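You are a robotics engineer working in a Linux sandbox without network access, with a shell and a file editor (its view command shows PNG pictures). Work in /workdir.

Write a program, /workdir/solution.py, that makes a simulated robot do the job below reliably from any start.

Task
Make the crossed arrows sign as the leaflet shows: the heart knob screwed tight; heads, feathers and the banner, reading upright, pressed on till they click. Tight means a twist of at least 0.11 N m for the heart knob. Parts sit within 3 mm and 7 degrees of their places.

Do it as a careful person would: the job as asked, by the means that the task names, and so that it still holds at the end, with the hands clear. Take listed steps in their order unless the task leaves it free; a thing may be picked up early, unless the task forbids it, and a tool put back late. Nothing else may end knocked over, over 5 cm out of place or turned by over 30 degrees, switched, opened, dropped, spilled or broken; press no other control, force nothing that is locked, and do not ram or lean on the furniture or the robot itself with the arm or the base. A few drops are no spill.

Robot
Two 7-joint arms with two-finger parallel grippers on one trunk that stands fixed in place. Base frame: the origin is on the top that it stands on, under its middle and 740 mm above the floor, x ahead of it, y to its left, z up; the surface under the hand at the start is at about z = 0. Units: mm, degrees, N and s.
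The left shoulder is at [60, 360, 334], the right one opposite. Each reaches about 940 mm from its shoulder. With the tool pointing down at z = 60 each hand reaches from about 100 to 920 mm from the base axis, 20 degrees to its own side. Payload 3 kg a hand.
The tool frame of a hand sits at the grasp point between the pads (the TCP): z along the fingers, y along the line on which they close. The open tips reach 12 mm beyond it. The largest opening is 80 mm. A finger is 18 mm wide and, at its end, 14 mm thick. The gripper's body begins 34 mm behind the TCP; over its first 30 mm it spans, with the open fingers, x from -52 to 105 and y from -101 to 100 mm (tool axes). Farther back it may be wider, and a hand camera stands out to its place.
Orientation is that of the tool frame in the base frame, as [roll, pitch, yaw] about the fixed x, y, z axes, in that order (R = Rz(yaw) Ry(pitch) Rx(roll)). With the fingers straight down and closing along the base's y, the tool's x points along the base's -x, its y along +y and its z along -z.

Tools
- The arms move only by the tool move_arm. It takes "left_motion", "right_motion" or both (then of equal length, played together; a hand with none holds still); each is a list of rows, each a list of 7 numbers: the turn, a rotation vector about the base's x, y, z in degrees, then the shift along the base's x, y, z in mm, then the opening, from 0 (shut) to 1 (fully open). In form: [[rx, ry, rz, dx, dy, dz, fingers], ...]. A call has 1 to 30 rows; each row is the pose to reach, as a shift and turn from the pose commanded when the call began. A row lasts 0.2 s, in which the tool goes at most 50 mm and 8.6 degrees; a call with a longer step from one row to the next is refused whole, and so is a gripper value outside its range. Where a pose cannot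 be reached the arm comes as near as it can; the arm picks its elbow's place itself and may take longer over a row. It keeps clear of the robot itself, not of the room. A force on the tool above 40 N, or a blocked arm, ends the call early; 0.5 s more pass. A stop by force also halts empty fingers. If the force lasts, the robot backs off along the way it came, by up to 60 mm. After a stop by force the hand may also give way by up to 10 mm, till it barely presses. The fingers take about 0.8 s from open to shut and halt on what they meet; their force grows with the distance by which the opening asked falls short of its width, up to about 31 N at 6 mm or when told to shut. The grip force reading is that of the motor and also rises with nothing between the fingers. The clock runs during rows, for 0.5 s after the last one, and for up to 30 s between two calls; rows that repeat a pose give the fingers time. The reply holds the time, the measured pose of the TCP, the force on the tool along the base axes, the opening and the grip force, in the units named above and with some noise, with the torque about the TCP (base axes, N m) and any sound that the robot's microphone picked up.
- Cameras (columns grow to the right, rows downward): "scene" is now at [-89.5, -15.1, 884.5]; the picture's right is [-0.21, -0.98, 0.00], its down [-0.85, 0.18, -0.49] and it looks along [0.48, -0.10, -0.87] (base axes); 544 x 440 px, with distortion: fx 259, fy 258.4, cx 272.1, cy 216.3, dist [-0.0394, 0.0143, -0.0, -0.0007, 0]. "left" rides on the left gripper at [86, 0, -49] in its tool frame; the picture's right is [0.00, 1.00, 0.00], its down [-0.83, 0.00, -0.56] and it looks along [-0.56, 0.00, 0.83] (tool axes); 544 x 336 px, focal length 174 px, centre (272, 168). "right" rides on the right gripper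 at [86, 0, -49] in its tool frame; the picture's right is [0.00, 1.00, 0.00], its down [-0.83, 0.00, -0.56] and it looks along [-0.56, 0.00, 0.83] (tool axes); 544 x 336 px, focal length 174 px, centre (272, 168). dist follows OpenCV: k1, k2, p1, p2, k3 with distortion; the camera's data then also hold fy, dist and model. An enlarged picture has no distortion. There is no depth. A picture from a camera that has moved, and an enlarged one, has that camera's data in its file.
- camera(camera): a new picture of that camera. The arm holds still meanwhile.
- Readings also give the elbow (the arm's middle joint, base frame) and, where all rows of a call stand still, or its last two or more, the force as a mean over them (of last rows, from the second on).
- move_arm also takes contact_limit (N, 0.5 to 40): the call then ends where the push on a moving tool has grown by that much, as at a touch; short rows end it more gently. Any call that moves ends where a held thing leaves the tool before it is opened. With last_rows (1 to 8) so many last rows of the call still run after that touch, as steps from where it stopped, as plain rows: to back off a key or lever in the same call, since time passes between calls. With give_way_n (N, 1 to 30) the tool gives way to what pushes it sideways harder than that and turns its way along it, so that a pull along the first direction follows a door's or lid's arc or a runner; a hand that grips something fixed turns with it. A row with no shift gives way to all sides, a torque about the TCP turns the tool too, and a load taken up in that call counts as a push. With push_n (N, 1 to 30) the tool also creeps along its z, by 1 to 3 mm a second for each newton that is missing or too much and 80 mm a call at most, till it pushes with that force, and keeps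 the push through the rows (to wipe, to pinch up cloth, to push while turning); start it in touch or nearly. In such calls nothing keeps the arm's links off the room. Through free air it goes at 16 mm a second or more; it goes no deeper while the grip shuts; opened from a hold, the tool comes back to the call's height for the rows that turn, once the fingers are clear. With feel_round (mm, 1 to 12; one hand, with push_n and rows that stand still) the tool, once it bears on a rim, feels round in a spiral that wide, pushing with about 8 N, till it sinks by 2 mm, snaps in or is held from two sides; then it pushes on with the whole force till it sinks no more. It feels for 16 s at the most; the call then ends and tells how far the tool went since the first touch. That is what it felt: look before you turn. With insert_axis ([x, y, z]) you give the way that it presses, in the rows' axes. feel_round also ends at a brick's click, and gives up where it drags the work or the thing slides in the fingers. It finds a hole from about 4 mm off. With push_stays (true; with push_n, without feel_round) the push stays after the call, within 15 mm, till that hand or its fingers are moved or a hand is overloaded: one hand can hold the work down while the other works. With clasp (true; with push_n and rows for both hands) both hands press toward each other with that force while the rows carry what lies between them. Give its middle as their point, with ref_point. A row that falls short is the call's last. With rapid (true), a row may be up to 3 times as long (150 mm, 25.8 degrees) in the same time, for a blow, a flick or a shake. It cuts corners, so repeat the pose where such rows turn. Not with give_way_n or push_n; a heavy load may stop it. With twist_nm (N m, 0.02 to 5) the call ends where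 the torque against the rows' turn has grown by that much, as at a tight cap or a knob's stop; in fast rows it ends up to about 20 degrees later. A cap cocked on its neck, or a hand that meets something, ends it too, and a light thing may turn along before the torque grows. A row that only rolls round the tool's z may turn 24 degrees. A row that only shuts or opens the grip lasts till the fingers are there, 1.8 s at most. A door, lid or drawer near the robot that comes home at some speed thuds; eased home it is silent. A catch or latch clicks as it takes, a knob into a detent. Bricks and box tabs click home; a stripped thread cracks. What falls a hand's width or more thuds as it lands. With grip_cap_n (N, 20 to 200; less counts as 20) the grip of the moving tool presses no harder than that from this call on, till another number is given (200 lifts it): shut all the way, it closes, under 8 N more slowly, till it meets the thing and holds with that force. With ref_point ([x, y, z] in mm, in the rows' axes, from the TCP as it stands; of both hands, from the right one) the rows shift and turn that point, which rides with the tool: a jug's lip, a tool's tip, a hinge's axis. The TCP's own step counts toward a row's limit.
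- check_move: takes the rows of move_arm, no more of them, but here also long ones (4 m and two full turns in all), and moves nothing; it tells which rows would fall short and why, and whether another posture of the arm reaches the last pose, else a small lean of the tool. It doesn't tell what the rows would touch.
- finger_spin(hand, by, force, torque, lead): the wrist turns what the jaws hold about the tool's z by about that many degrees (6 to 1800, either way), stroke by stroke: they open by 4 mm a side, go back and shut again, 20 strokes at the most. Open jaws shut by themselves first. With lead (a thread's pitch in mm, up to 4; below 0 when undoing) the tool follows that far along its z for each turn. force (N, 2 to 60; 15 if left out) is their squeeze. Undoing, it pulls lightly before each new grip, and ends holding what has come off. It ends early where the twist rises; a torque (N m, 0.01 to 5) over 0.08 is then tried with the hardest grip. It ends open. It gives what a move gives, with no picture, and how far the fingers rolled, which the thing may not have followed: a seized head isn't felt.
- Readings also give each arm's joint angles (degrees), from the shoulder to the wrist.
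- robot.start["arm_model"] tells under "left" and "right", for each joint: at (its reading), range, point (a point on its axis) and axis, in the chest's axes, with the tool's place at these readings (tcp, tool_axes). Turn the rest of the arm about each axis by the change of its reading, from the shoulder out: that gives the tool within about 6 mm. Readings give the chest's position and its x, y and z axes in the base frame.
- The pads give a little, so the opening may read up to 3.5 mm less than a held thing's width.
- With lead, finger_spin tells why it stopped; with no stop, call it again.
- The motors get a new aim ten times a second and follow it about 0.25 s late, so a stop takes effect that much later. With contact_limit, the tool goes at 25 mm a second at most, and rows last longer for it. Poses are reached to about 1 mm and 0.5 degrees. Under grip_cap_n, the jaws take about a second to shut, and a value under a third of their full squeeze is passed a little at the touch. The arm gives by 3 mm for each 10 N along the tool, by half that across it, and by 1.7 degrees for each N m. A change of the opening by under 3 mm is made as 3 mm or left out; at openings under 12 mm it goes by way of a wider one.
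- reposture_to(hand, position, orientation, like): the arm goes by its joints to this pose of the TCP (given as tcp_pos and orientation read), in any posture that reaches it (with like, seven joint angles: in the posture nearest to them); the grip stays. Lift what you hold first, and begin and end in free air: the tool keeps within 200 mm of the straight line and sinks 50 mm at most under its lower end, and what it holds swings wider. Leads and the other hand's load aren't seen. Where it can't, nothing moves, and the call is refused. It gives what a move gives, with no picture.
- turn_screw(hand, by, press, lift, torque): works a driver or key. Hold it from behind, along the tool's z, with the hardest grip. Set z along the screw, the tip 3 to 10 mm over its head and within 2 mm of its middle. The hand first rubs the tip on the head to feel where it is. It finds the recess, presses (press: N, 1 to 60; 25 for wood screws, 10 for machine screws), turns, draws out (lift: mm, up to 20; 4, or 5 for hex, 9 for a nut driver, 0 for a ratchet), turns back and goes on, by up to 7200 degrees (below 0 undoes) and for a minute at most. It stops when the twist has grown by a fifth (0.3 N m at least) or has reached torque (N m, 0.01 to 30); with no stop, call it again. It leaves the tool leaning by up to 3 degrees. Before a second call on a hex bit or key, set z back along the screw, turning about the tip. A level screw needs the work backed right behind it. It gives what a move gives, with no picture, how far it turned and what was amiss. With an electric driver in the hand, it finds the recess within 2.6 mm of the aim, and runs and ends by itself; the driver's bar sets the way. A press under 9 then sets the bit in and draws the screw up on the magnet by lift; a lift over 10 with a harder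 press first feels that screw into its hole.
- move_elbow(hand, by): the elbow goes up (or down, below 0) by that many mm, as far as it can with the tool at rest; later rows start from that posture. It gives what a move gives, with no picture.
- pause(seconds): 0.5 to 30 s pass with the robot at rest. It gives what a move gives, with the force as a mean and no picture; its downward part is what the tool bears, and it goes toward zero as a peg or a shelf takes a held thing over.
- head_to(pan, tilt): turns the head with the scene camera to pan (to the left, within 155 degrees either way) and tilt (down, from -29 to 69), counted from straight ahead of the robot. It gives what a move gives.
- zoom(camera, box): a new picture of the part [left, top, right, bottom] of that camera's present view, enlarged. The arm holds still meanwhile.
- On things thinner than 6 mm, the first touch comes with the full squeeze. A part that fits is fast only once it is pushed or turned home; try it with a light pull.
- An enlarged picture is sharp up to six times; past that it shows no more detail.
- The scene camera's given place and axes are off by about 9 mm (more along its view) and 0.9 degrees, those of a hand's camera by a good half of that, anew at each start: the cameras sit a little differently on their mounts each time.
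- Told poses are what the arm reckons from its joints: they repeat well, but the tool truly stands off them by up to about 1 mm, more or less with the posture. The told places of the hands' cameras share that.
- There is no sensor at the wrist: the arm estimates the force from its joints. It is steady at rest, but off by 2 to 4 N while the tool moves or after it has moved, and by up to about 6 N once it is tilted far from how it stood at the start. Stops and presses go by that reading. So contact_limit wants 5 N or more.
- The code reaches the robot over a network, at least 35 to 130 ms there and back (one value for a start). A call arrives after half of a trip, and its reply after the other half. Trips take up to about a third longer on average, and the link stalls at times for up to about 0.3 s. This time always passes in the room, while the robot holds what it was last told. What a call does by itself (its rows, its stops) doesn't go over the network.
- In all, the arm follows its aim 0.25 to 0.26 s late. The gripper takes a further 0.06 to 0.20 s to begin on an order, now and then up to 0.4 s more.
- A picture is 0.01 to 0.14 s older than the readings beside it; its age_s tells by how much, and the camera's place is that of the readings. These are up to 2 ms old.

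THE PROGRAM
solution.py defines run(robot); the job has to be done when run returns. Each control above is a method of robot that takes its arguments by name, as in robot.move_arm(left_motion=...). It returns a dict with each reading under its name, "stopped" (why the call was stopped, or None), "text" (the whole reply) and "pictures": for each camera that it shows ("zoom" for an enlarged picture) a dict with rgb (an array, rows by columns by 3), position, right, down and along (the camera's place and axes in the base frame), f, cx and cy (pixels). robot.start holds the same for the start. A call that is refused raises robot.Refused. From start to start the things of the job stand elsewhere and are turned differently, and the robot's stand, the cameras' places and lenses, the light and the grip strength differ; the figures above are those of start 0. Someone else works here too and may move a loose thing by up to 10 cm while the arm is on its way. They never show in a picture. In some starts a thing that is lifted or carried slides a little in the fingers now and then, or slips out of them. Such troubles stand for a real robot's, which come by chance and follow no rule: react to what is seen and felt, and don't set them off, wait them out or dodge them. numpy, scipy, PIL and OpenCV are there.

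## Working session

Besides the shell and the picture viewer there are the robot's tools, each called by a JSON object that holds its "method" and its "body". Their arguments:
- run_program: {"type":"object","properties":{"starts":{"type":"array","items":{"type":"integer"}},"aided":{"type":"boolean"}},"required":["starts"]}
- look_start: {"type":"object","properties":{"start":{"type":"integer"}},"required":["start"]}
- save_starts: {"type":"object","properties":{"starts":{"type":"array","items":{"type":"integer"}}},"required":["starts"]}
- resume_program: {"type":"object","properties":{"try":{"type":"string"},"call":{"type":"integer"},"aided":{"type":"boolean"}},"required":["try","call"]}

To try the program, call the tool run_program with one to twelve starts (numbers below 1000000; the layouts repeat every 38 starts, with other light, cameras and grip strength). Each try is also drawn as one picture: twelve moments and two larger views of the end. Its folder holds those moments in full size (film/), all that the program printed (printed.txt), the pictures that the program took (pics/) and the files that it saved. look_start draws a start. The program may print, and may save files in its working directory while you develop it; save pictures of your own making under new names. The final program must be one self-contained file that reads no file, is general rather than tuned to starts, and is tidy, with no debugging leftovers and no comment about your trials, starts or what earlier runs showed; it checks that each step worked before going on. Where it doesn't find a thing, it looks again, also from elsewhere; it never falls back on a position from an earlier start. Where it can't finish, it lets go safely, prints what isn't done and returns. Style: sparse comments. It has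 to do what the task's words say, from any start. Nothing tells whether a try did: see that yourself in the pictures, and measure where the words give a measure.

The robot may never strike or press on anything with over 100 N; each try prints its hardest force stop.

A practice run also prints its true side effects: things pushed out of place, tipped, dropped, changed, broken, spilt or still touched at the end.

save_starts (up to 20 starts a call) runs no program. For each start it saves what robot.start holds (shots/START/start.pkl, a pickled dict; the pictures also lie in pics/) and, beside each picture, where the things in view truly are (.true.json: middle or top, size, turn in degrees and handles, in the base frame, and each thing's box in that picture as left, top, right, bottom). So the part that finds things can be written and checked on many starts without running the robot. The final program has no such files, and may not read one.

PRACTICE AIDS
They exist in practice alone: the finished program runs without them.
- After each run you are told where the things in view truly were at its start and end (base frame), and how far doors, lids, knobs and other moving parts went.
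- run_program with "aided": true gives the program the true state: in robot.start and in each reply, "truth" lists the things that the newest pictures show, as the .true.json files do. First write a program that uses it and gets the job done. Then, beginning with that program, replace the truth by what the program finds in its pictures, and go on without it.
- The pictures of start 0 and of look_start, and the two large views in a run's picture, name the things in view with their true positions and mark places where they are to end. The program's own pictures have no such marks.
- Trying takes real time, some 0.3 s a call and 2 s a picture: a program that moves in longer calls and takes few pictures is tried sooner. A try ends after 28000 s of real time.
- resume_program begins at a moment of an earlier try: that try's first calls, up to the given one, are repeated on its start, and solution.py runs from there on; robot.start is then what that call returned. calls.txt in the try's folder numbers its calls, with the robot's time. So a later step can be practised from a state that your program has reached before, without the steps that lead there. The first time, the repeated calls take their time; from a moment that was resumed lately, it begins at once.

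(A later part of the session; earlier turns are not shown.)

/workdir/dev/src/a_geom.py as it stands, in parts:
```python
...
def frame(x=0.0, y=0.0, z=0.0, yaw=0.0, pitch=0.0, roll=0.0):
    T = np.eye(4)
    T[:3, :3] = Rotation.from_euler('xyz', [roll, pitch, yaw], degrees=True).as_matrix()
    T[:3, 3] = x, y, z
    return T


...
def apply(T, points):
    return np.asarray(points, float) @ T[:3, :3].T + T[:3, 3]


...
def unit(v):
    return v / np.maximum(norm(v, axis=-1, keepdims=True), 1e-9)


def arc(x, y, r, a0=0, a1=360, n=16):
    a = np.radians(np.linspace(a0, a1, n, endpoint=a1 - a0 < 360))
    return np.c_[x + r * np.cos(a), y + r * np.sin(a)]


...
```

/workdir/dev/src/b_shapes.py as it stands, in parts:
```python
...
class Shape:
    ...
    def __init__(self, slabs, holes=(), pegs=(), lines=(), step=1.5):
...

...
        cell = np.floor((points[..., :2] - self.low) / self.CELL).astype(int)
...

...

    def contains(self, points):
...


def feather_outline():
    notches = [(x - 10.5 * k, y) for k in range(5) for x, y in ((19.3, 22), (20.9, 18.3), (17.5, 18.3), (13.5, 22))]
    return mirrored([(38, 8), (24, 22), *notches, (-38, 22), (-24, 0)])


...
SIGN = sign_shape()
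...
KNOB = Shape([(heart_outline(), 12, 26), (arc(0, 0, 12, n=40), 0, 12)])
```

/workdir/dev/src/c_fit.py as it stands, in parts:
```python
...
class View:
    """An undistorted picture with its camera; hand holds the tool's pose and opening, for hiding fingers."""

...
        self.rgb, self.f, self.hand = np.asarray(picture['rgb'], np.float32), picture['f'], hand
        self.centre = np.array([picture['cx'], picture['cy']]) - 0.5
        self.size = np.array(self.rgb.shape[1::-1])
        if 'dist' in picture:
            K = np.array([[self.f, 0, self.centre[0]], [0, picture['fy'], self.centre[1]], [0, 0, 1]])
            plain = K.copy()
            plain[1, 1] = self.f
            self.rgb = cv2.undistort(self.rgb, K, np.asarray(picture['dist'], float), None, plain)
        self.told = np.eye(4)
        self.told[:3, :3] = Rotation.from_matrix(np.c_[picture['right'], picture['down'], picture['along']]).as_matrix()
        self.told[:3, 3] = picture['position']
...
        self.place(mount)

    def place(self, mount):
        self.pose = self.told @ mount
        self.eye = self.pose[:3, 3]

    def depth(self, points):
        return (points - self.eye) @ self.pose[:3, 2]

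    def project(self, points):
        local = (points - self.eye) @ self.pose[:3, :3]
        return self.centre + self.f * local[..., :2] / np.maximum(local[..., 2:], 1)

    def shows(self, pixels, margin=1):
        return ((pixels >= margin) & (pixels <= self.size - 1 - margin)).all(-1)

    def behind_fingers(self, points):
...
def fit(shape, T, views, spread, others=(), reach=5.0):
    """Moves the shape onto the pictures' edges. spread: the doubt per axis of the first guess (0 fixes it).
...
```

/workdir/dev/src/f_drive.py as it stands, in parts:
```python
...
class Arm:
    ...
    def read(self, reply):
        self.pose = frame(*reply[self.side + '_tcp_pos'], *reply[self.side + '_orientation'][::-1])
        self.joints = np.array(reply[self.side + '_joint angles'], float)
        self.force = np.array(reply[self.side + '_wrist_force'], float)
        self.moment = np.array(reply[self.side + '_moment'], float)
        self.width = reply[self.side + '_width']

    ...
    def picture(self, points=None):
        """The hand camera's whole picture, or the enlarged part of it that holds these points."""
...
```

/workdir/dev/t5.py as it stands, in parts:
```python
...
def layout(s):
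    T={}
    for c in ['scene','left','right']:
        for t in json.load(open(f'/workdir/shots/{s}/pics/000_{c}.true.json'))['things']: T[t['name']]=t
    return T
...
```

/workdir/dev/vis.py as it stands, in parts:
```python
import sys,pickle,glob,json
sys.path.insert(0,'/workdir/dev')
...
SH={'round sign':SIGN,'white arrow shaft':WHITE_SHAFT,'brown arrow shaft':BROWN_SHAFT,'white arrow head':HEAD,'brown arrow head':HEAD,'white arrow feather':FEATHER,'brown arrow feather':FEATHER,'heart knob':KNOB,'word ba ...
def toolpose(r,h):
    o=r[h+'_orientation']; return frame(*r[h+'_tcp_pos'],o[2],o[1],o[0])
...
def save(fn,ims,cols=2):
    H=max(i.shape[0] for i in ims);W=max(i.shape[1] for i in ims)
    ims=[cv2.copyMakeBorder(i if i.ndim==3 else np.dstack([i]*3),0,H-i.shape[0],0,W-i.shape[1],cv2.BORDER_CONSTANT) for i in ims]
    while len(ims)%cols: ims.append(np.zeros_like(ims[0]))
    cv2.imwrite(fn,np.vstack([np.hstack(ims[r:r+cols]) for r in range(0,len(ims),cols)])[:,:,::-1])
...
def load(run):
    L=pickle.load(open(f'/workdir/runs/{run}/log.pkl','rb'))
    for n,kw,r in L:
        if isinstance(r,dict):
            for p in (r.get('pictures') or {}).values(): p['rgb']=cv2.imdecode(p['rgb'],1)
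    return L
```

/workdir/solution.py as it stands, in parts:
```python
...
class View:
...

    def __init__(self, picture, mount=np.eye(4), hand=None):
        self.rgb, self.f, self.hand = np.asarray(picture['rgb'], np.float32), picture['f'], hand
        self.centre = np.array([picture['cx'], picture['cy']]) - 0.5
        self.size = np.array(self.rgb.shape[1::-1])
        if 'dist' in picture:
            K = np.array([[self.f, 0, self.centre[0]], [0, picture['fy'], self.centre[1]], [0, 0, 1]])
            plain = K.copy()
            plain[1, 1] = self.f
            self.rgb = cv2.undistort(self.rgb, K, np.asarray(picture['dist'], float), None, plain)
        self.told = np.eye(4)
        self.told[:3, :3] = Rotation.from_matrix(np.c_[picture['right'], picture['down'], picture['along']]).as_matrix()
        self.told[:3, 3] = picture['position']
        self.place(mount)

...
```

{"method": "run_program", "body": {"starts": [2,3,7,18,20,27,30,32]}}

```text
start 2: the program ran to its end; ended at 8 s after 17 calls; force stops 0; side effects: none; picture: runs/018_start2/film.png
truly, at the start (base frame, mm): round sign middle [342.0, -309.0, 21.0], turned -92.0 degrees; white arrow shaft middle [399.0, -66.0, 12.0], turned 92.0 degrees; brown arrow shaft middle [454.0, -575.0, 12.0], turned -62.0 degrees; white arrow head middle [266.0, -504.0, 5.0], turned -66.0 degrees; white arrow feather middle [328.0, 24.0, 5.0], turned 30.0 degrees; brown arrow head middle [107.0, -207.0, 5.0], turned -142.0 degrees; brown arrow feather middle [313.0, -719.0, 5.0], turned -170.0 degrees; heart knob middle [163.0, -485.0, 13.0], turned -158.0 degrees; word banner middle [232.0, -618.0, 5.0], turned 138.0 degrees; red short wedge block middle [421.0, 133.0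, 9.0], turned -3.0 degrees; leaflet middle [628.0, -318.0, 133.0], turned -90.0 degrees; pink long wedge block middle [428.0, 206.0, 9.0], turned 4.0 degrees
truly, at the end (base frame, mm): round sign middle [342.0, -309.0, 21.0], turned -92.0 degrees; white arrow shaft middle [399.0, -66.0, 12.0], turned 92.0 degrees; brown arrow shaft middle [454.0, -575.0, 12.0], turned -62.0 degrees; white arrow head middle [266.0, -504.0, 5.0], turned -66.0 degrees; white arrow feather middle [328.0, 24.0, 5.0], turned 30.0 degrees; brown arrow head middle [107.0, -207.0, 5.0], turned -142.0 degrees; brown arrow feather middle [313.0, -719.0, 5.0], turned -170.0 degrees; heart knob middle [163.0, -485.0, 13.0], turned -158.0 degrees; word banner middle [232.0, -618.0, 5.0], turned 138.0 degrees; quilt frame middle [358.0, 455.0, 18.0], turned -90.0 degrees; leaflet middle [632.0, 455.0, 133.0], turned -90.0 degrees; white square block middle [428.0, 277.0, 9.0], turned -176.0 degrees; pink long wedge block middle [428.0, 631.0, 9.0], turned 177.0 degrees; teal wide slant block middle [283.0, 277.0, 9.0], turned -176.0 degrees

start 3: the program ran to its end; ended at 8 s after 17 calls; force stops 0; side effects: none; picture: runs/018_start3/film.png
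truly, at the start (base frame, mm): round sign middle [381.0, -510.0, 21.0], turned -85.0 degrees; white arrow shaft middle [358.0, -322.0, 12.0], turned -15.0 degrees; brown arrow shaft middle [88.0, -645.0, 12.0], turned -111.0 degrees; white arrow head middle [142.0, -459.0, 5.0], turned 42.0 degrees; white arrow feather middle [310.0, -202.0, 5.0], turned 146.0 degrees; brown arrow head middle [154.0, -264.0, 5.0], turned -112.0 degrees; brown arrow feather middle [189.0, -806.0, 5.0], turned -54.0 degrees; heart knob middle [378.0, -777.0, 13.0], turned 139.0 degrees; word banner middle [250.0, -712.0, 5.0], turned -179.0 degrees; red short wedge block middle [422.0, -67.0, 9.0], turned -3.0 degrees; pink long wedge block middle [428.0, 6.0, 9.0], turned 4.0 degrees; white square block middle [428.0, 77.0, 9.0], turned -176.0 degrees; pink slim slant block middle [283.0, -69.0, 9.0], turned 4.0 degrees; leaflet middle [632.0, 255.0, 133.0], turned -90.0 degrees; red square block middle [283.0, 4.0, 9.0], turned -178.0 degrees
truly, at the end (base frame, mm): round sign middle [381.0, -510.0, 21.0], turned -85.0 degrees; white arrow shaft middle [358.0, -322.0, 12.0], turned -15.0 degrees; brown arrow shaft middle [88.0, -645.0, 12.0], turned -111.0 degrees; white arrow head middle [142.0, -459.0, 5.0], turned 42.0 degrees; white arrow feather middle [310.0, -202.0, 5.0], turned 146.0 degrees; brown arrow head middle [154.0, -264.0, 5.0], turned -112.0 degrees; brown arrow feather middle [189.0, -806.0, 5.0], turned -54.0 degrees; heart knob middle [378.0, -777.0, 13.0], turned 139.0 degrees; word banner middle [250.0, -712.0, 5.0], turned -179.0 degrees; pink long wedge block middle [428.0, 431.0, 9.0], turned 177.0 degrees; pink slim slant block middle [428.0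, 506.0, 9.0], turned 177.0 degrees; red short wedge block middle [276.0, 504.0, 9.0], turned -178.0 degrees; teal wide slant block middle [428.0, 579.0, 9.0], turned 2.0 degrees; quilt frame middle [358.0, 255.0, 18.0], turned -90.0 degrees; leaflet middle [632.0, 255.0, 133.0], turned -90.0 degrees

start 7: the program ran to its end; ended at 9 s after 17 calls; force stops 0; side effects: none; picture: runs/018_start7/film.png
truly, at the start (base frame, mm): round sign middle [325.0, -470.0, 21.0], turned -90.0 degrees; white arrow shaft middle [320.0, -297.0, 12.0], turned 0.0 degrees; brown arrow shaft middle [338.0, -642.0, 12.0], turned 10.0 degrees; white arrow head middle [188.0, -674.0, 5.0], turned 4.0 degrees; white arrow feather middle [392.0, -199.0, 5.0], turned -37.0 degrees; brown arrow head middle [228.0, -224.0, 5.0], turned 171.0 degrees; brown arrow feather middle [357.0, -842.0, 5.0], turned 15.0 degrees; heart knob middle [433.0, -752.0, 13.0], turned -164.0 degrees; word banner middle [88.0, -758.0, 5.0], turned -153.0 degrees; red short wedge block middle [372.0, -17.0, 9.0], turned -3.0 degrees; pink long wedge block middle [378.0, 56.0, 9.0], turned 4.0 degrees; white square block middle [378.0, 127.0, 9.0], turned -176.0 degrees; leaflet middle [565.0, -448.0, 133.0], turned -88.0 degrees
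truly, at the end (base frame, mm): round sign middle [325.0, -470.0, 21.0], turned -90.0 degrees; white arrow shaft middle [320.0, -297.0, 12.0], turned 0.0 degrees; brown arrow shaft middle [338.0, -642.0, 12.0], turned 10.0 degrees; white arrow head middle [188.0, -674.0, 5.0], turned 4.0 degrees; white arrow feather middle [392.0, -199.0, 5.0], turned -37.0 degrees; brown arrow head middle [228.0, -224.0, 5.0], turned 171.0 degrees; brown arrow feather middle [357.0, -842.0, 5.0], turned 15.0 degrees; heart knob middle [433.0, -752.0, 13.0], turned -164.0 degrees; word banner middle [88.0, -758.0, 5.0], turned -153.0 degrees; pink long wedge block middle [378.0, 481.0, 9.0], turned 177.0 degrees; leaflet middle [582.0, 305.0, 133.0], turned -90.0 degrees; pink slim slant block middle [378.0, 556.0, 9.0], turned 177.0 degrees; quilt frame middle [308.0, 305.0, 18.0], turned -90.0 degrees; teal wide slant block middle [378.0, 629.0, 9.0], turned 2.0 degrees; red short wedge block middle [226.0, 554.0, 9.0], turned -178.0 degrees; light switch rocker middle [684.0, -900.0, 453.0], turned to 7.0 degrees (shut -7.0, open 7.0)
truly, parts that move: light switch rocker turns from -7 (shut) to 7 (open) degrees: 7 at the start, 7 to 7 on the way, 7 at the end

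start 18: the program ran to its end; ended at 10 s after 17 calls; force stops 0; side effects: none; picture: runs/018_start18/film.png
truly, at the start (base frame, mm): round sign middle [263.0, -32.0, 21.0], turned 78.0 degrees; white arrow shaft middle [496.0, 30.0, 12.0], turned -91.0 degrees; brown arrow shaft middle [461.0, -248.0, 12.0], turned -102.0 degrees; white arrow head middle [164.0, -231.0, 5.0], turned -157.0 degrees; white arrow feather middle [257.0, 204.0, 5.0], turned -178.0 degrees; brown arrow head middle [427.0, 276.0, 5.0], turned 90.0 degrees; brown arrow feather middle [265.0, -312.0, 5.0], turned -140.0 degrees; heart knob middle [306.0, -398.0, 13.0], turned 175.0 degrees; word banner middle [348.0, -247.0, 5.0], turned -98.0 degrees; leaflet middle [632.0, -15.0, 133.0], turned -90.0 degrees; light switch rocker middle [734.0, -450.0, 453.0], turned to 7.0 degrees (shut -7.0, open 7.0)
truly, at the end (base frame, mm): round sign middle [263.0, -32.0, 21.0], turned 78.0 degrees; white arrow shaft middle [496.0, 30.0, 12.0], turned -91.0 degrees; brown arrow shaft middle [461.0, -248.0, 12.0], turned -102.0 degrees; white arrow head middle [164.0, -231.0, 5.0], turned -157.0 degrees; white arrow feather middle [257.0, 204.0, 5.0], turned -178.0 degrees; brown arrow head middle [427.0, 276.0, 5.0], turned 90.0 degrees; brown arrow feather middle [265.0, -312.0, 5.0], turned -140.0 degrees; heart knob middle [306.0, -398.0, 13.0], turned 175.0 degrees; word banner middle [348.0, -247.0, 5.0], turned -98.0 degrees; red short wedge block middle [421.0, 433.0, 9.0], turned -3.0 degrees; pink long wedge block middle [428.0, 506.0, 9.0], turned 4.0 degrees; pink slim slant block middle [283.0, 431.0, 9.0], turned 4.0 degrees; red square block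 middle [283.0, 504.0, 9.0], turned -178.0 degrees; white square block middle [428.0, 577.0, 9.0], turned -176.0 degrees; teal wide slant block middle [283.0, 577.0, 9.0], turned -176.0 degrees
truly, parts that move: light switch rocker turns from -7 (shut) to 7 (open) degrees: 7 at the start, 7 to 7 on the way, 7 at the end

start 20: the program ran to its end; ended at 9 s after 17 calls; force stops 0; side effects: none; picture: runs/018_start20/film.png
truly, at the start (base frame, mm): round sign middle [374.0, -434.0, 21.0], turned -87.0 degrees; white arrow shaft middle [179.0, -392.0, 12.0], turned 85.0 degrees; brown arrow shaft middle [317.0, -586.0, 12.0], turned -180.0 degrees; white arrow head middle [180.0, -667.0, 5.0], turned 123.0 degrees; white arrow feather middle [426.0, -149.0, 5.0], turned 33.0 degrees; brown arrow head middle [135.0, -247.0, 5.0], turned -167.0 degrees; brown arrow feather middle [305.0, -694.0, 5.0], turned -135.0 degrees; heart knob middle [480.0, -624.0, 13.0], turned -143.0 degrees; word banner middle [135.0, -762.0, 5.0], turned -77.0 degrees; red short wedge block middle [422.0, 33.0, 9.0], turned -3.0 degrees; pink long wedge block middle [428.0, 106.0, 9.0], turned 4.0 degrees; white square block middle [428.0, 177.0, 9.0], turned -176.0 degrees; leaflet middle [632.0, 355.0, 133.0], turned -90.0 degrees
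truly, at the end (base frame, mm): round sign middle [374.0, -434.0, 21.0], turned -87.0 degrees; white arrow shaft middle [179.0, -392.0, 12.0], turned 85.0 degrees; brown arrow shaft middle [317.0, -586.0, 12.0], turned -180.0 degrees; white arrow head middle [180.0, -667.0, 5.0], turned 123.0 degrees; white arrow feather middle [426.0, -149.0, 5.0], turned 33.0 degrees; brown arrow head middle [135.0, -247.0, 5.0], turned -167.0 degrees; brown arrow feather middle [305.0, -694.0, 5.0], turned -135.0 degrees; heart knob middle [480.0, -624.0, 13.0], turned -143.0 degrees; word banner middle [135.0, -762.0, 5.0], turned -77.0 degrees; quilt frame middle [358.0, 355.0, 18.0], turned -90.0 degrees; pink long wedge block middle [428.0, 531.0, 9.0], turned 177.0 degrees; leaflet middle [632.0, 355.0, 133.0], turned -90.0 degrees; pink slim slant block middle [428.0, 606.0, 9.0], turned 177.0 degrees; red short wedge block middle [276.0, 604.0, 9.0], turned -178.0 degrees

start 27: the program ran to its end; ended at 9 s after 17 calls; force stops 0; side effects: none; picture: runs/018_start27/film.png
truly, at the start (base frame, mm): round sign middle [361.0, -124.0, 21.0], turned -97.0 degrees; white arrow shaft middle [165.0, 198.0, 12.0], turned -121.0 degrees; brown arrow shaft middle [368.0, -303.0, 12.0], turned -11.0 degrees; white arrow head middle [255.0, -393.0, 5.0], turned 125.0 degrees; white arrow feather middle [393.0, 135.0, 5.0], turned 77.0 degrees; brown arrow head middle [160.0, -34.0, 5.0], turned -94.0 degrees; brown arrow feather middle [313.0, -499.0, 5.0], turned -177.0 degrees; heart knob middle [511.0, -401.0, 13.0], turned 91.0 degrees; word banner middle [390.0, -401.0, 5.0], turned -83.0 degrees; leaflet middle [629.0, -143.0, 133.0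], turned -89.0 degrees; light switch rocker middle [734.0, -550.0, 453.0], turned to 7.0 degrees (shut -7.0, open 7.0)
truly, at the end (base frame, mm): round sign middle [361.0, -124.0, 21.0], turned -97.0 degrees; white arrow shaft middle [165.0, 198.0, 12.0], turned -121.0 degrees; brown arrow shaft middle [368.0, -303.0, 12.0], turned -11.0 degrees; white arrow head middle [255.0, -393.0, 5.0], turned 125.0 degrees; white arrow feather middle [393.0, 135.0, 5.0], turned 77.0 degrees; brown arrow head middle [160.0, -34.0, 5.0], turned -94.0 degrees; brown arrow feather middle [313.0, -499.0, 5.0], turned -177.0 degrees; heart knob middle [511.0, -401.0, 13.0], turned 91.0 degrees; word banner middle [390.0, -401.0, 5.0], turned -83.0 degrees; white square block middle [428.0, 477.0, 9.0], turned -176.0 degrees; pink long wedge block middle [428.0, 406.0, 9.0], turned 4.0 degrees; teal wide slant block middle [283.0, 477.0, 9.0], turned -176.0 degrees; red square block middle [283.0, 404.0, 9.0], turned -178.0 degrees; red short wedge block middle [421.0, 333.0, 9.0], turned -3.0 degrees; pink slim slant block middle [283.0, 331.0, 9.0], turned 4.0 degrees; quilt frame middle [358.0, 655.0, 18.0], turned -90.0 degrees
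truly, parts that move: light switch rocker turns from -7 (shut) to 7 (open) degrees: 7 at the start, 7 to 7 on the way, 7 at the end

start 30: the program ran to its end; ended at 9 s after 17 calls; force stops 0; side effects: none; picture: runs/018_start30/film.png
truly, at the start (base frame, mm): round sign middle [317.0, -328.0, 21.0], turned 18.0 degrees; white arrow shaft middle [370.0, 25.0, 12.0], turned 173.0 degrees; brown arrow shaft middle [569.0, -606.0, 12.0], turned -80.0 degrees; white arrow head middle [288.0, -556.0, 5.0], turned 128.0 degrees; white arrow feather middle [323.0, -68.0, 5.0], turned 102.0 degrees; brown arrow head middle [191.0, -109.0, 5.0], turned 118.0 degrees; brown arrow feather middle [276.0, -651.0, 5.0], turned -46.0 degrees; word banner middle [458.0, -669.0, 5.0], turned -135.0 degrees; leaflet middle [604.0, -217.0, 133.0], turned -90.0 degrees; red short wedge block middle [421.0, 133.0, 9.0], turned -3.0 degrees; pink long wedge block middle [428.0, 206.0, 9.0], turned 4.0 degrees; pink slim slant block middle [283.0, 131.0, 9.0], turned 4.0 degrees; white square block middle [428.0, 277.0, 9.0], turned -176.0 degrees; red square block middle [283.0, 204.0, 9.0], turned -178.0 degrees
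truly, at the end (base frame, mm): round sign middle [317.0, -328.0, 21.0], turned 18.0 degrees; white arrow shaft middle [370.0, 25.0, 12.0], turned 173.0 degrees; brown arrow shaft middle [569.0, -606.0, 12.0], turned -80.0 degrees; white arrow head middle [288.0, -556.0, 5.0], turned 128.0 degrees; white arrow feather middle [323.0, -68.0, 5.0], turned 102.0 degrees; brown arrow head middle [191.0, -109.0, 5.0], turned 118.0 degrees; brown arrow feather middle [276.0, -651.0, 5.0], turned -46.0 degrees; heart knob middle [101.0, -538.0, 13.0], turned -136.0 degrees; word banner middle [458.0, -669.0, 5.0], turned -135.0 degrees; quilt frame middle [358.0, 455.0, 18.0], turned -90.0 degrees; leaflet middle [632.0, 455.0, 133.0], turned -90.0 degrees; white square block middle [428.0, 277.0, 9.0], turned -176.0 degrees; pink long wedge block middle [428.0, 631.0, 9.0], turned 177.0 degrees; teal wide slant block middle [283.0, 277.0, 9.0], turned -176.0 degrees

start 32: the program ran to its end; ended at 10 s after 18 calls; force stops 0; side effects: none; picture: runs/018_start32/film.png
truly, at the start (base frame, mm): round sign middle [203.0, -113.0, 21.0], turned 170.0 degrees; white arrow shaft middle [168.0, 163.0, 12.0], turned 153.0 degrees; brown arrow shaft middle [449.0, -171.0, 12.0], turned -63.0 degrees; white arrow head middle [544.0, -337.0, 5.0], turned -47.0 degrees; white arrow feather middle [398.0, 240.0, 5.0], turned 163.0 degrees; brown arrow head middle [420.0, 76.0, 5.0], turned 156.0 degrees; brown arrow feather middle [315.0, -455.0, 5.0], turned -51.0 degrees; heart knob middle [234.0, -301.0, 13.0], turned 81.0 degrees; word banner middle [409.0, -344.0, 5.0], turned -112.0 degrees; leaflet middle [632.0, -65.0, 133.0], turned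 -90.0 degrees; light switch rocker middle [734.0, -500.0, 453.0], turned to 7.0 degrees (shut -7.0, open 7.0)
truly, at the end (base frame, mm): round sign middle [203.0, -113.0, 21.0], turned 170.0 degrees; white arrow shaft middle [168.0, 163.0, 12.0], turned 153.0 degrees; brown arrow shaft middle [449.0, -171.0, 12.0], turned -63.0 degrees; white arrow head middle [544.0, -337.0, 5.0], turned -47.0 degrees; white arrow feather middle [398.0, 240.0, 5.0], turned 163.0 degrees; brown arrow head middle [420.0, 76.0, 5.0], turned 156.0 degrees; brown arrow feather middle [315.0, -455.0, 5.0], turned -51.0 degrees; heart knob middle [234.0, -301.0, 13.0], turned 81.0 degrees; word banner middle [409.0, -344.0, 5.0], turned -112.0 degrees; pink long wedge block middle [428.0, 456.0, 9.0], turned 4.0 degrees; red short wedge block middle [421.0, 383.0, 9.0], turned -3.0 degrees; white square block middle [428.0, 527.0, 9.0], turned -176.0 degrees; red square block middle [283.0, 454.0, 9.0], turned -178.0 degrees; pink slim slant block middle [283.0, 381.0, 9.0], turned 4.0 degrees; teal wide slant block middle [283.0, 527.0, 9.0], turned -176.0 degrees
truly, parts that move: light switch rocker turns from -7 (shut) to 7 (open) degrees: 7 at the start, 7 to 7 on the way, 7 at the end
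```

```bash
cd /workdir; cat > dev/src/d_find.py <<'E'


# ---------------------------------------------------------------- finding things

TABLE, WHITE, BLACK, BROWN, RED, PINK = range(6)


def tones(rgb):
    """Per pixel: redness, blueness and brightness, all as logarithms."""
    logs = np.log(cv2.GaussianBlur(rgb, (0, 0), 0.8).clip(0, 255) + 8)
    return np.dstack([logs[..., 0] - logs[..., 1], logs[..., 2] - logs[..., 1], logs.mean(2)])


def table_tone(view):
    """The greenest of the common colours in a whole picture."""
    lit = tones(view.rgb)[::2, ::2].reshape(-1, 3)
    lit = lit[lit[:, 2] > 3.9]
    counts, reds, blues = np.histogram2d(lit[:, 0], lit[:, 1], np.arange(-0.6, 0.6, 0.01))
    counts = ndimage.gaussian_filter(counts, 2)
    peaks = np.argwhere((counts == ndimage.maximum_filter(counts, 7)) & (counts >= 0.08 * counts.max()))
    i, j = peaks[peaks.sum(1).argmin()]
    return np.median(lit[norm(lit[:, :2] - (reds[i], blues[j]), axis=1) < 0.05], 0)


def materials(view):
    """Per pixel, how far it looks like each material, from 0 to 1. Colours count against the table's."""
    red, blue, bright = np.moveaxis(tones(view.rgb) - view.table, -1, 0)

    def over(value, limit, soft):
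        return np.clip((value - limit) / soft / 2 + 0.5, 0, 1)

    grey = over(-red, -0.4, 0.06) * over(red + blue, 0.15, 0.06) * over(blue, 0, 0.05)
    return np.dstack([over(-np.hypot(red, blue), -0.12, 0.04) * over(bright, -1.0, 0.2) * over(-bright, -0.6, 0.15),
                      grey * over(bright, -0.3, 0.2),
                      over(-red, -0.42, 0.08) * over(-bright, 0.7, 0.15) * over(red + blue, 0.05, 0.1),
                      over(red, 0.38, 0.08) * over(-red, -1.05, 0.1) * over(-blue, -0.02, 0.06),
                      over(red, 0.9, 0.12) * over(blue, 0.05, 0.08),
                      over(red, 0.38, 0.08) * over(-red, -0.95, 0.1) * over(blue, 0.13, 0.06)]).astype(np.float32)


def sample(views, points):
    """The materials at these points, from the last view that shows each; and which of them are shown."""
    found, seen = np.zeros((*points.shape[:-1], 6), np.float32), np.zeros(points.shape[:-1], bool)
    for view in views:
        if view.materials is None:
            view.materials = materials(view)
        pixels = view.project(points)
        shown = view.shows(pixels) & (unit(view.eye - points)[..., 2] > 0.35) & (view.depth(points) > 20)
        shown[shown] = ~view.behind_fingers(points[shown])
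        columns, rows = np.round(pixels[shown]).astype(int).T
        found[shown] = view.materials[rows, columns]
        seen |= shown
    return found, seen


def lattice(low, high, cell, z=0.0):
    x, y = np.meshgrid(*[np.arange(a, b + cell / 2, cell) for a, b in zip(low, high)], indexing='ij')
    return np.dstack([x, y, np.full(x.shape, z)])


def sightings(shape, colour, views, low, high, z=0.0, count=4):
    """The likeliest poses of a shape by its patch of colour, with how well each matches."""
    cell = 5.0 if shape is SIGN else 2.5
    thick = max(z1 for _, _, z1 in shape.slabs)
    points = lattice(low, high, cell, z + (thick - 5 if shape is KNOB else thick / 2))
    patch = sample(views, points)[0][..., colour]
    gap = 3 + 0.3 * min(thick, 14)
    half = cell * np.ceil((shape.radius + gap + 8) / cell)
    around = lattice((-half, -half), (half, half), cell)
    turns = [0] if shape is SIGN else np.arange(0, 180, 3) if shape.radius > 80 else np.arange(0, 360, 10)
    scores = []
    for yaw in turns:
        inside = shape.height_at(apply(frame(yaw=-yaw), around)) > 0
        away = ndimage.distance_transform_edt(~inside) * cell
        ring = (away > gap) & (away < gap + 7)
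        stencil = np.float32(inside / inside.sum() - 1.5 * ring / ring.sum())
        scores.append(cv2.filter2D(patch, -1, stencil, borderType=cv2.BORDER_CONSTANT))
    best, turn = np.max(scores, 0), np.argmax(scores, 0)
    peaks = np.argwhere((best == ndimage.maximum_filter(best, int(50 / cell))) & (best > 0.3))
    peaks = sorted(map(tuple, peaks), key=lambda peak: -best[peak])[:count]
    return [(frame(*points[peak][:2], z, turns[turn[peak]]), best[peak]) for peak in peaks]
E
python3 - <<'E'
p='/workdir/dev/src/b_shapes.py'; s=open(p).read()
old=s[s.index("    def contains(self, points):"):s.index("def feather_outline")]
new='''    def cells(self, points):
        cell = np.floor((points[..., :2] - self.low) / self.CELL).astype(int)
        return cell[..., 1].clip(0, self.top.shape[0] - 1), cell[..., 0].clip(0, self.top.shape[1] - 1)

    def height_at(self, points):
        return self.top[self.cells(points)]

    def contains(self, points):
        cells = self.cells(points)
        return (points[..., 2] < self.top[cells] - 0.25) & (points[..., 2] > self.bottom[cells] + 0.25)


'''
open(p,'w').write(s.replace(old,new))
p='/workdir/dev/src/c_fit.py'; s=open(p).read()
s=s.replace("def __init__(self, picture, mount=np.eye(4), hand=None):","def __init__(self, picture, table=None, mount=np.eye(4), hand=None):")
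s=s.replace("        self.place(mount)\n\n    def place","        self.table, self.materials = table_tone(self) if table is None else table, None\n        self.place(mount)\n\n    def place")
open(p,'w').write(s)
E
cat > dev/t12.py <<'E'
from t5 import *
COL=dict(zip(names,[PINK,WHITE,BROWN,RED,WHITE,BROWN,WHITE,BROWN,BLACK]))
PAL=np.array([(0,110,0),(255,255,255),(0,0,255),(255,160,0),(255,0,0),(255,120,220)])
def views(run):
    out={'scene':[],'right':[]}
    for n,kw,r in load(run)[1:]:
        if n=='pause' or not isinstance(r,dict): continue
        if 'right_tcp_pos' in r: hand=(toolpose(r,'right'),r['right_width'])
        if n in('camera','zoom'):
            c=kw['camera']; out[c].append(View(next(iter(r['pictures'].values())),out[c][0].table if out[c] else None,hand=hand if c=='right' else None))
    return out
if __name__=='__main__':
  ims=[]
  for s in (2,3,7,18,20,27,30,32):
    V=views(f'018_start{s}'); T=layout(s); print(s,V['scene'][0].table,V['right'][0].table)
    for c in V:
        m,seen=sample(V[c],lattice((-50,-950),(800,450),3.5)); ims.append((m@PAL+~seen[...,None]*60).clip(0,255).astype(np.uint8)[::-1,::-1])
    for n in names:
        o=[]
        for c in V:
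            for P,sc in sightings(SH[n],COL[n],V[c],(0,-950),(700,450)):
                d=norm(P[:2,3]-T[n]['centre'][:2]) if n in T else -1
                F,f=fit(SH[n],P,V[c][1:],(10,10,0,0,0,10),reach=7)
                o.append('%s%s%.2f/%.2f'%(c[0],'*%d:'%d if d<45 else ' ',sc,f))
        if s in(2,7,18): print('   ',n,' '.join(o))
  save('dev/v.png',ims,4)
E
cd dev; time python3 t12.py
```

```text
2 [-0.09 -0.08  4.68] [-0.09 -0.09  4.78]
    round sign s*15:0.80/0.30 r*21:0.31/0.47
    white arrow shaft s*18:0.54/0.68 s 0.51/0.33 s 0.35/0.27 s 0.35/0.26 r 0.43/0.44 r 0.32/0.00
    brown arrow shaft s*18:0.84/0.73 s 0.67/0.28 r*5:0.88/0.64
    heart knob s 0.83/0.32 s 0.67/0.31 r*17:0.97/0.52
    white arrow head s 0.48/0.30 s 0.48/0.30 s 0.45/0.24 s 0.41/0.41 r*5:0.66/0.91 r 0.52/0.00 r 0.51/0.00 r 0.39/0.25
    brown arrow head s*12:0.79/0.94 s 0.37/0.41 s 0.37/0.40 s 0.35/0.23 r 0.62/0.37 r 0.46/0.35 r 0.45/0.28 r 0.44/0.28
    white arrow feather s*18:0.65/0.73 s 0.57/0.27 s 0.43/0.19 s 0.40/0.21 r 0.51/0.00 r 0.43/0.00 r 0.42/0.27 r 0.41/0.00
    brown arrow feather s 0.45/0.27 s 0.32/0.17 s 0.31/0.26 r*4:0.95/0.66 r 0.41/0.18 r 0.38/0.23
    word banner s 0.68/0.32 s 0.58/0.33 s 0.56/0.51 s 0.51/0.36 r*3:0.77/0.60 r 0.42/0.19 r 0.39/0.24 r 0.36/0.27
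3 [ 0.   -0.15  5.05] [-0.03 -0.14  4.79]
7 [-0.04 -0.12  4.9 ] [-0.04 -0.12  4.81]
    round sign s*14:0.59/0.24 r*5:0.77/0.38
    white arrow shaft s*10:0.46/0.65 s 0.33/0.28 s 0.31/0.18 r 0.56/0.00 r 0.39/0.00 r 0.36/0.28 r 0.36/0.18
    brown arrow shaft s 0.38/0.42 s 0.35/0.35 s*40:0.33/0.28 r*4:0.83/0.67
    heart knob s*25:0.95/0.49 s 0.83/0.41 s 0.65/0.24 s 0.35/0.52 r*2:0.99/0.92
    white arrow head s 0.67/0.43 s 0.52/0.38 s 0.47/0.26 s 0.39/0.18 r 0.69/0.00 r*5:0.56/0.73 r 0.53/0.00 r 0.52/0.00
    brown arrow head s*7:0.83/0.88 s 0.55/0.31 r 0.59/0.37 r*12:0.53/0.00 r 0.43/0.28 r 0.43/0.30
    white arrow feather s 0.55/0.27 s*8:0.53/0.75 s 0.50/0.35 s 0.41/0.29 r 0.77/0.00 r 0.55/0.00 r 0.50/0.00 r 0.44/0.00
    brown arrow feather s 0.55/0.19 s 0.47/0.33 r*4:0.85/0.66 r 0.40/0.20 r 0.34/0.22 r 0.30/0.00
    word banner s*23:0.74/0.64 s 0.68/0.24 s 0.61/0.39 s 0.58/0.49 r*3:0.79/0.95 r 0.59/0.51 r 0.45/0.35
18 [ 0.   -0.16  4.99] [-0.04 -0.15  4.95]
    round sign s*20:0.65/0.36
    white arrow shaft s*26:0.50/0.55 s 0.38/0.31 s 0.38/0.35 s 0.34/0.38 r 0.57/0.42 r 0.55/0.44 r 0.36/0.29 r 0.36/0.28
    brown arrow shaft s*24:0.87/0.72
    heart knob s*21:0.98/0.80 s 0.52/0.34 r*9:0.97/0.63
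    white arrow head s*22:0.59/0.71 s 0.51/0.31 s 0.47/0.28 s 0.45/0.26 r 0.55/0.32 r 0.48/0.31 r 0.44/0.31 r 0.42/0.48
    brown arrow head s*26:0.96/0.91 s 0.60/0.27 s 0.47/0.35 s 0.43/0.28 r 0.62/0.00
    white arrow feather s 0.55/0.22 s*24:0.50/0.68 s 0.42/0.21 s 0.34/0.09 r 0.58/0.27 r 0.47/0.00 r 0.43/0.22 r 0.38/0.31
    brown arrow feather s*22:0.92/0.70 s 0.57/0.34 s 0.40/0.21 s 0.35/0.25 r*7:0.58/0.00
    word banner s*20:0.80/0.96 s 0.48/0.30 s 0.47/0.32 s 0.47/0.23 r 0.49/0.25 r 0.45/0.00 r 0.43/0.25 r 0.36/0.00
20 [-0.07 -0.09  4.8 ] [-0.09 -0.07  4.83]
27 [-0.08 -0.12  4.67] [-0.1  -0.09  4.7 ]
30 [-0.03 -0.13  4.66] [-0.05 -0.15  4.66]
32 [-0.07 -0.14  4.78] [-0.05 -0.14  4.72]
real	2m2.107s
user	2m11.243s
sys	0m1.822s
```

View /workdir/dev/v.png

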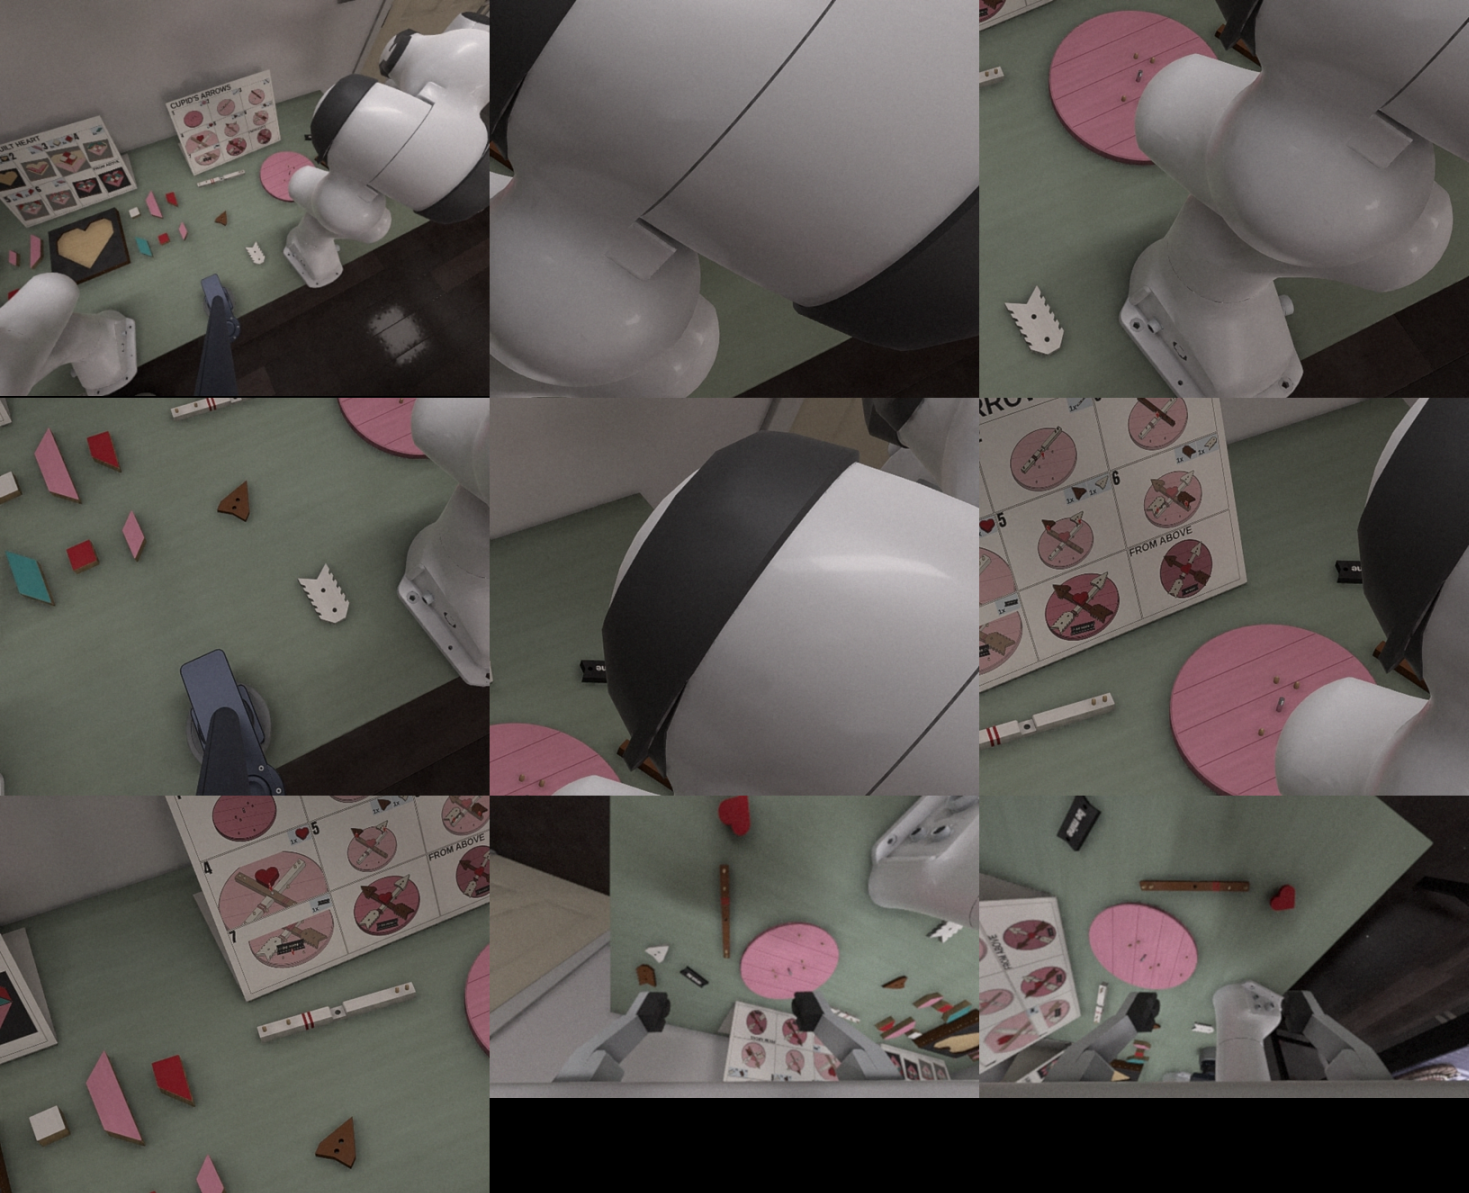

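```bash
cd /workdir; sed -i 's|^import sys,pickle,glob,json|import sys,pickle,glob,json,os\nos.chdir("/workdir")|' dev/vis.py; cat > dev/t13.py <<'E'
from t12 import *
ims=[]
for s in (2,3,7,18,20,32):
    V=views(f'018_start{s}')
    for c in V:
        m,seen=sample(V[c],lattice((-50,-950),(800,450),3.5)); ims.append((m@PAL+~seen[...,None]*60).clip(0,255).astype(np.uint8)[::-1,::-1])
save('dev/v.png',ims,4)
E
python3 dev/t13.py
```

```text
(no output)
```

View /workdir/dev/v.png

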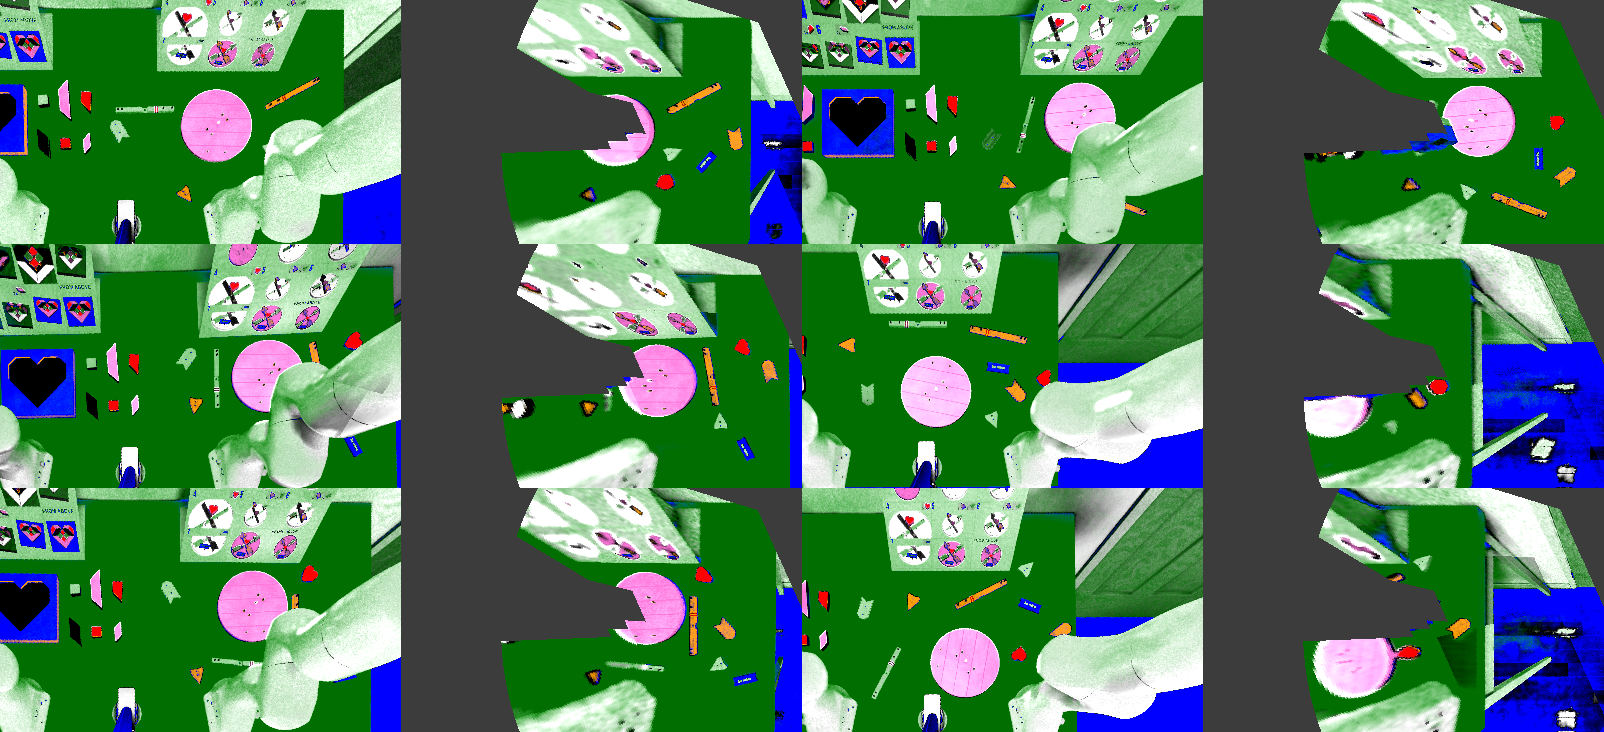

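```bash
cd /workdir; cat > dev/t14.py <<'E'
from t12 import *
import matplotlib; matplotlib.use('Agg'); import matplotlib.pyplot as plt
E
python3 -c "import matplotlib" 2>&1; cat > dev/t14.py <<'E'
from t12 import *
def tone_at(V,pts):
    out=np.full((len(pts),3),np.nan)
    for v in V:
        u=v.project(pts); ok=v.shows(u,2)&~v.behind_fingers(pts); t=tones(v.rgb)-v.table
        c,r=np.round(u[ok]).astype(int).T; out[ok]=t[r,c]
    return out[~np.isnan(out[:,0])]
for run in [f'018_start{s}' for s in (2,3,7,18,20,27,30,32)]+[f'015_start{s}' for s in (49,56,62,72,111)]:
    s=int(run.split('start')[1])%38; T=layout(s)
    try: V=views(run)
    except Exception as e: print(run,e); continue
    line=[]
    for c in V:
      W=[]
      for n in ('white arrow feather','white arrow head'):
        if n not in T: continue
        for P,sc in sightings(SH[n],WHITE,V[c],np.array(T[n]['centre'][:2])-70,np.array(T[n]['centre'][:2])+70,count=1):
            F,f=fit(SH[n],P,V[c][1:],(10,10,0,0,0,10),reach=7)
            if f>.55:
                t=tone_at(V[c][1:],apply(F,[(x,y,10) for x in np.arange(-18,-4,2.) for y in (-10,-8,8,10)]))
                rr=tone_at(V[c][1:],apply(F,np.c_[arc(0,0,52,n=40),np.zeros(40)]))
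                if len(t): W.append('%s W%s sd%.3f T%s sd%.3f'%(c[0],np.median(t,0),t[:,:2].sum(1).std(),np.median(rr,0),1.48*np.median(np.abs(rr[:,:2].sum(1)-np.median(rr[:,:2].sum(1))))))
      line+=W[:1]
    print(run[4:],' | '.join(line))
E
python3 dev/t14.py
```

```text
Traceback (most recent call last):
  File "<string>", line 1, in <module>
    import matplotlib
ModuleNotFoundError: No module named 'matplotlib'
start2 s W[0.09 0.09 0.49] sd0.005 T[-0.01  0.01  0.03] sd0.010 | r W[0.08 0.09 0.41] sd0.003 T[-0.    0.   -0.04] sd0.006
start3 r W[0.09 0.09 0.33] sd0.007 T[-0.    0.01 -0.02] sd0.009
start7 s W[0.09 0.07 0.43] sd0.003 T[-0.   -0.01  0.  ] sd0.007 | r W[0.09 0.07 0.25] sd0.004 T[ 0.   -0.   -0.22] sd0.008
start18 s W[0.07 0.09 0.48] sd0.001 T[-0.    0.01  0.11] sd0.008
start20 s W[0.09 0.08 0.45] sd0.004 T[-0.01  0.    0.01] sd0.008 | r W[0.09 0.08 0.24] sd0.008 T[-0.   -0.01 -0.21] sd0.011
start27 s W[0.09 0.08 0.45] sd0.008 T[-0.01  0.   -0.  ] sd0.014 | r W[0.09 0.09 0.67] sd0.002 T[-0.   -0.    0.23] sd0.006
start30 s W[0.08 0.08 0.52] sd0.005 T[-0.    0.    0.09] sd0.005 | r W[0.08 0.09 0.52] sd0.004 T[-0.   -0.    0.06] sd0.009
start32 s W[0.09 0.08 0.4 ] sd0.004 T[-0.   -0.01 -0.03] sd0.010 | r W[0.08 0.08 0.39] sd0.004 T[-0.   -0.   -0.04] sd0.009
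start49 s W[0.09 0.08 0.43] sd0.006 T[ 0.   -0.   -0.04] sd0.015
start56 s W[0.08 0.09 0.49] sd0.003 T[-0.    0.01  0.08] sd0.005 | r W[0.08 0.09 0.51] sd0.006 T[-0.   -0.01  0.14] sd0.014
start62 s W[0.09 0.08 0.52] sd0.006 T[-0.    0.    0.08] sd0.011 | r W[0.08 0.08 0.58] sd0.004 T[-0.    0.01  0.09] sd0.006
start72 s W[0.08 0.07 0.3 ] sd0.008 T[-0.01 -0.02 -0.12] sd0.011 | r W[0.09 0.08 0.49] sd0.004 T[-0.   -0.01  0.07] sd0.008
start111 s W[0.09 0.08 0.41] sd0.008 T[ 0.    0.   -0.01] sd0.014 | r W[0.08 0.09 0.49] sd0.003 T[0.   0.01 0.05] sd0.012
```

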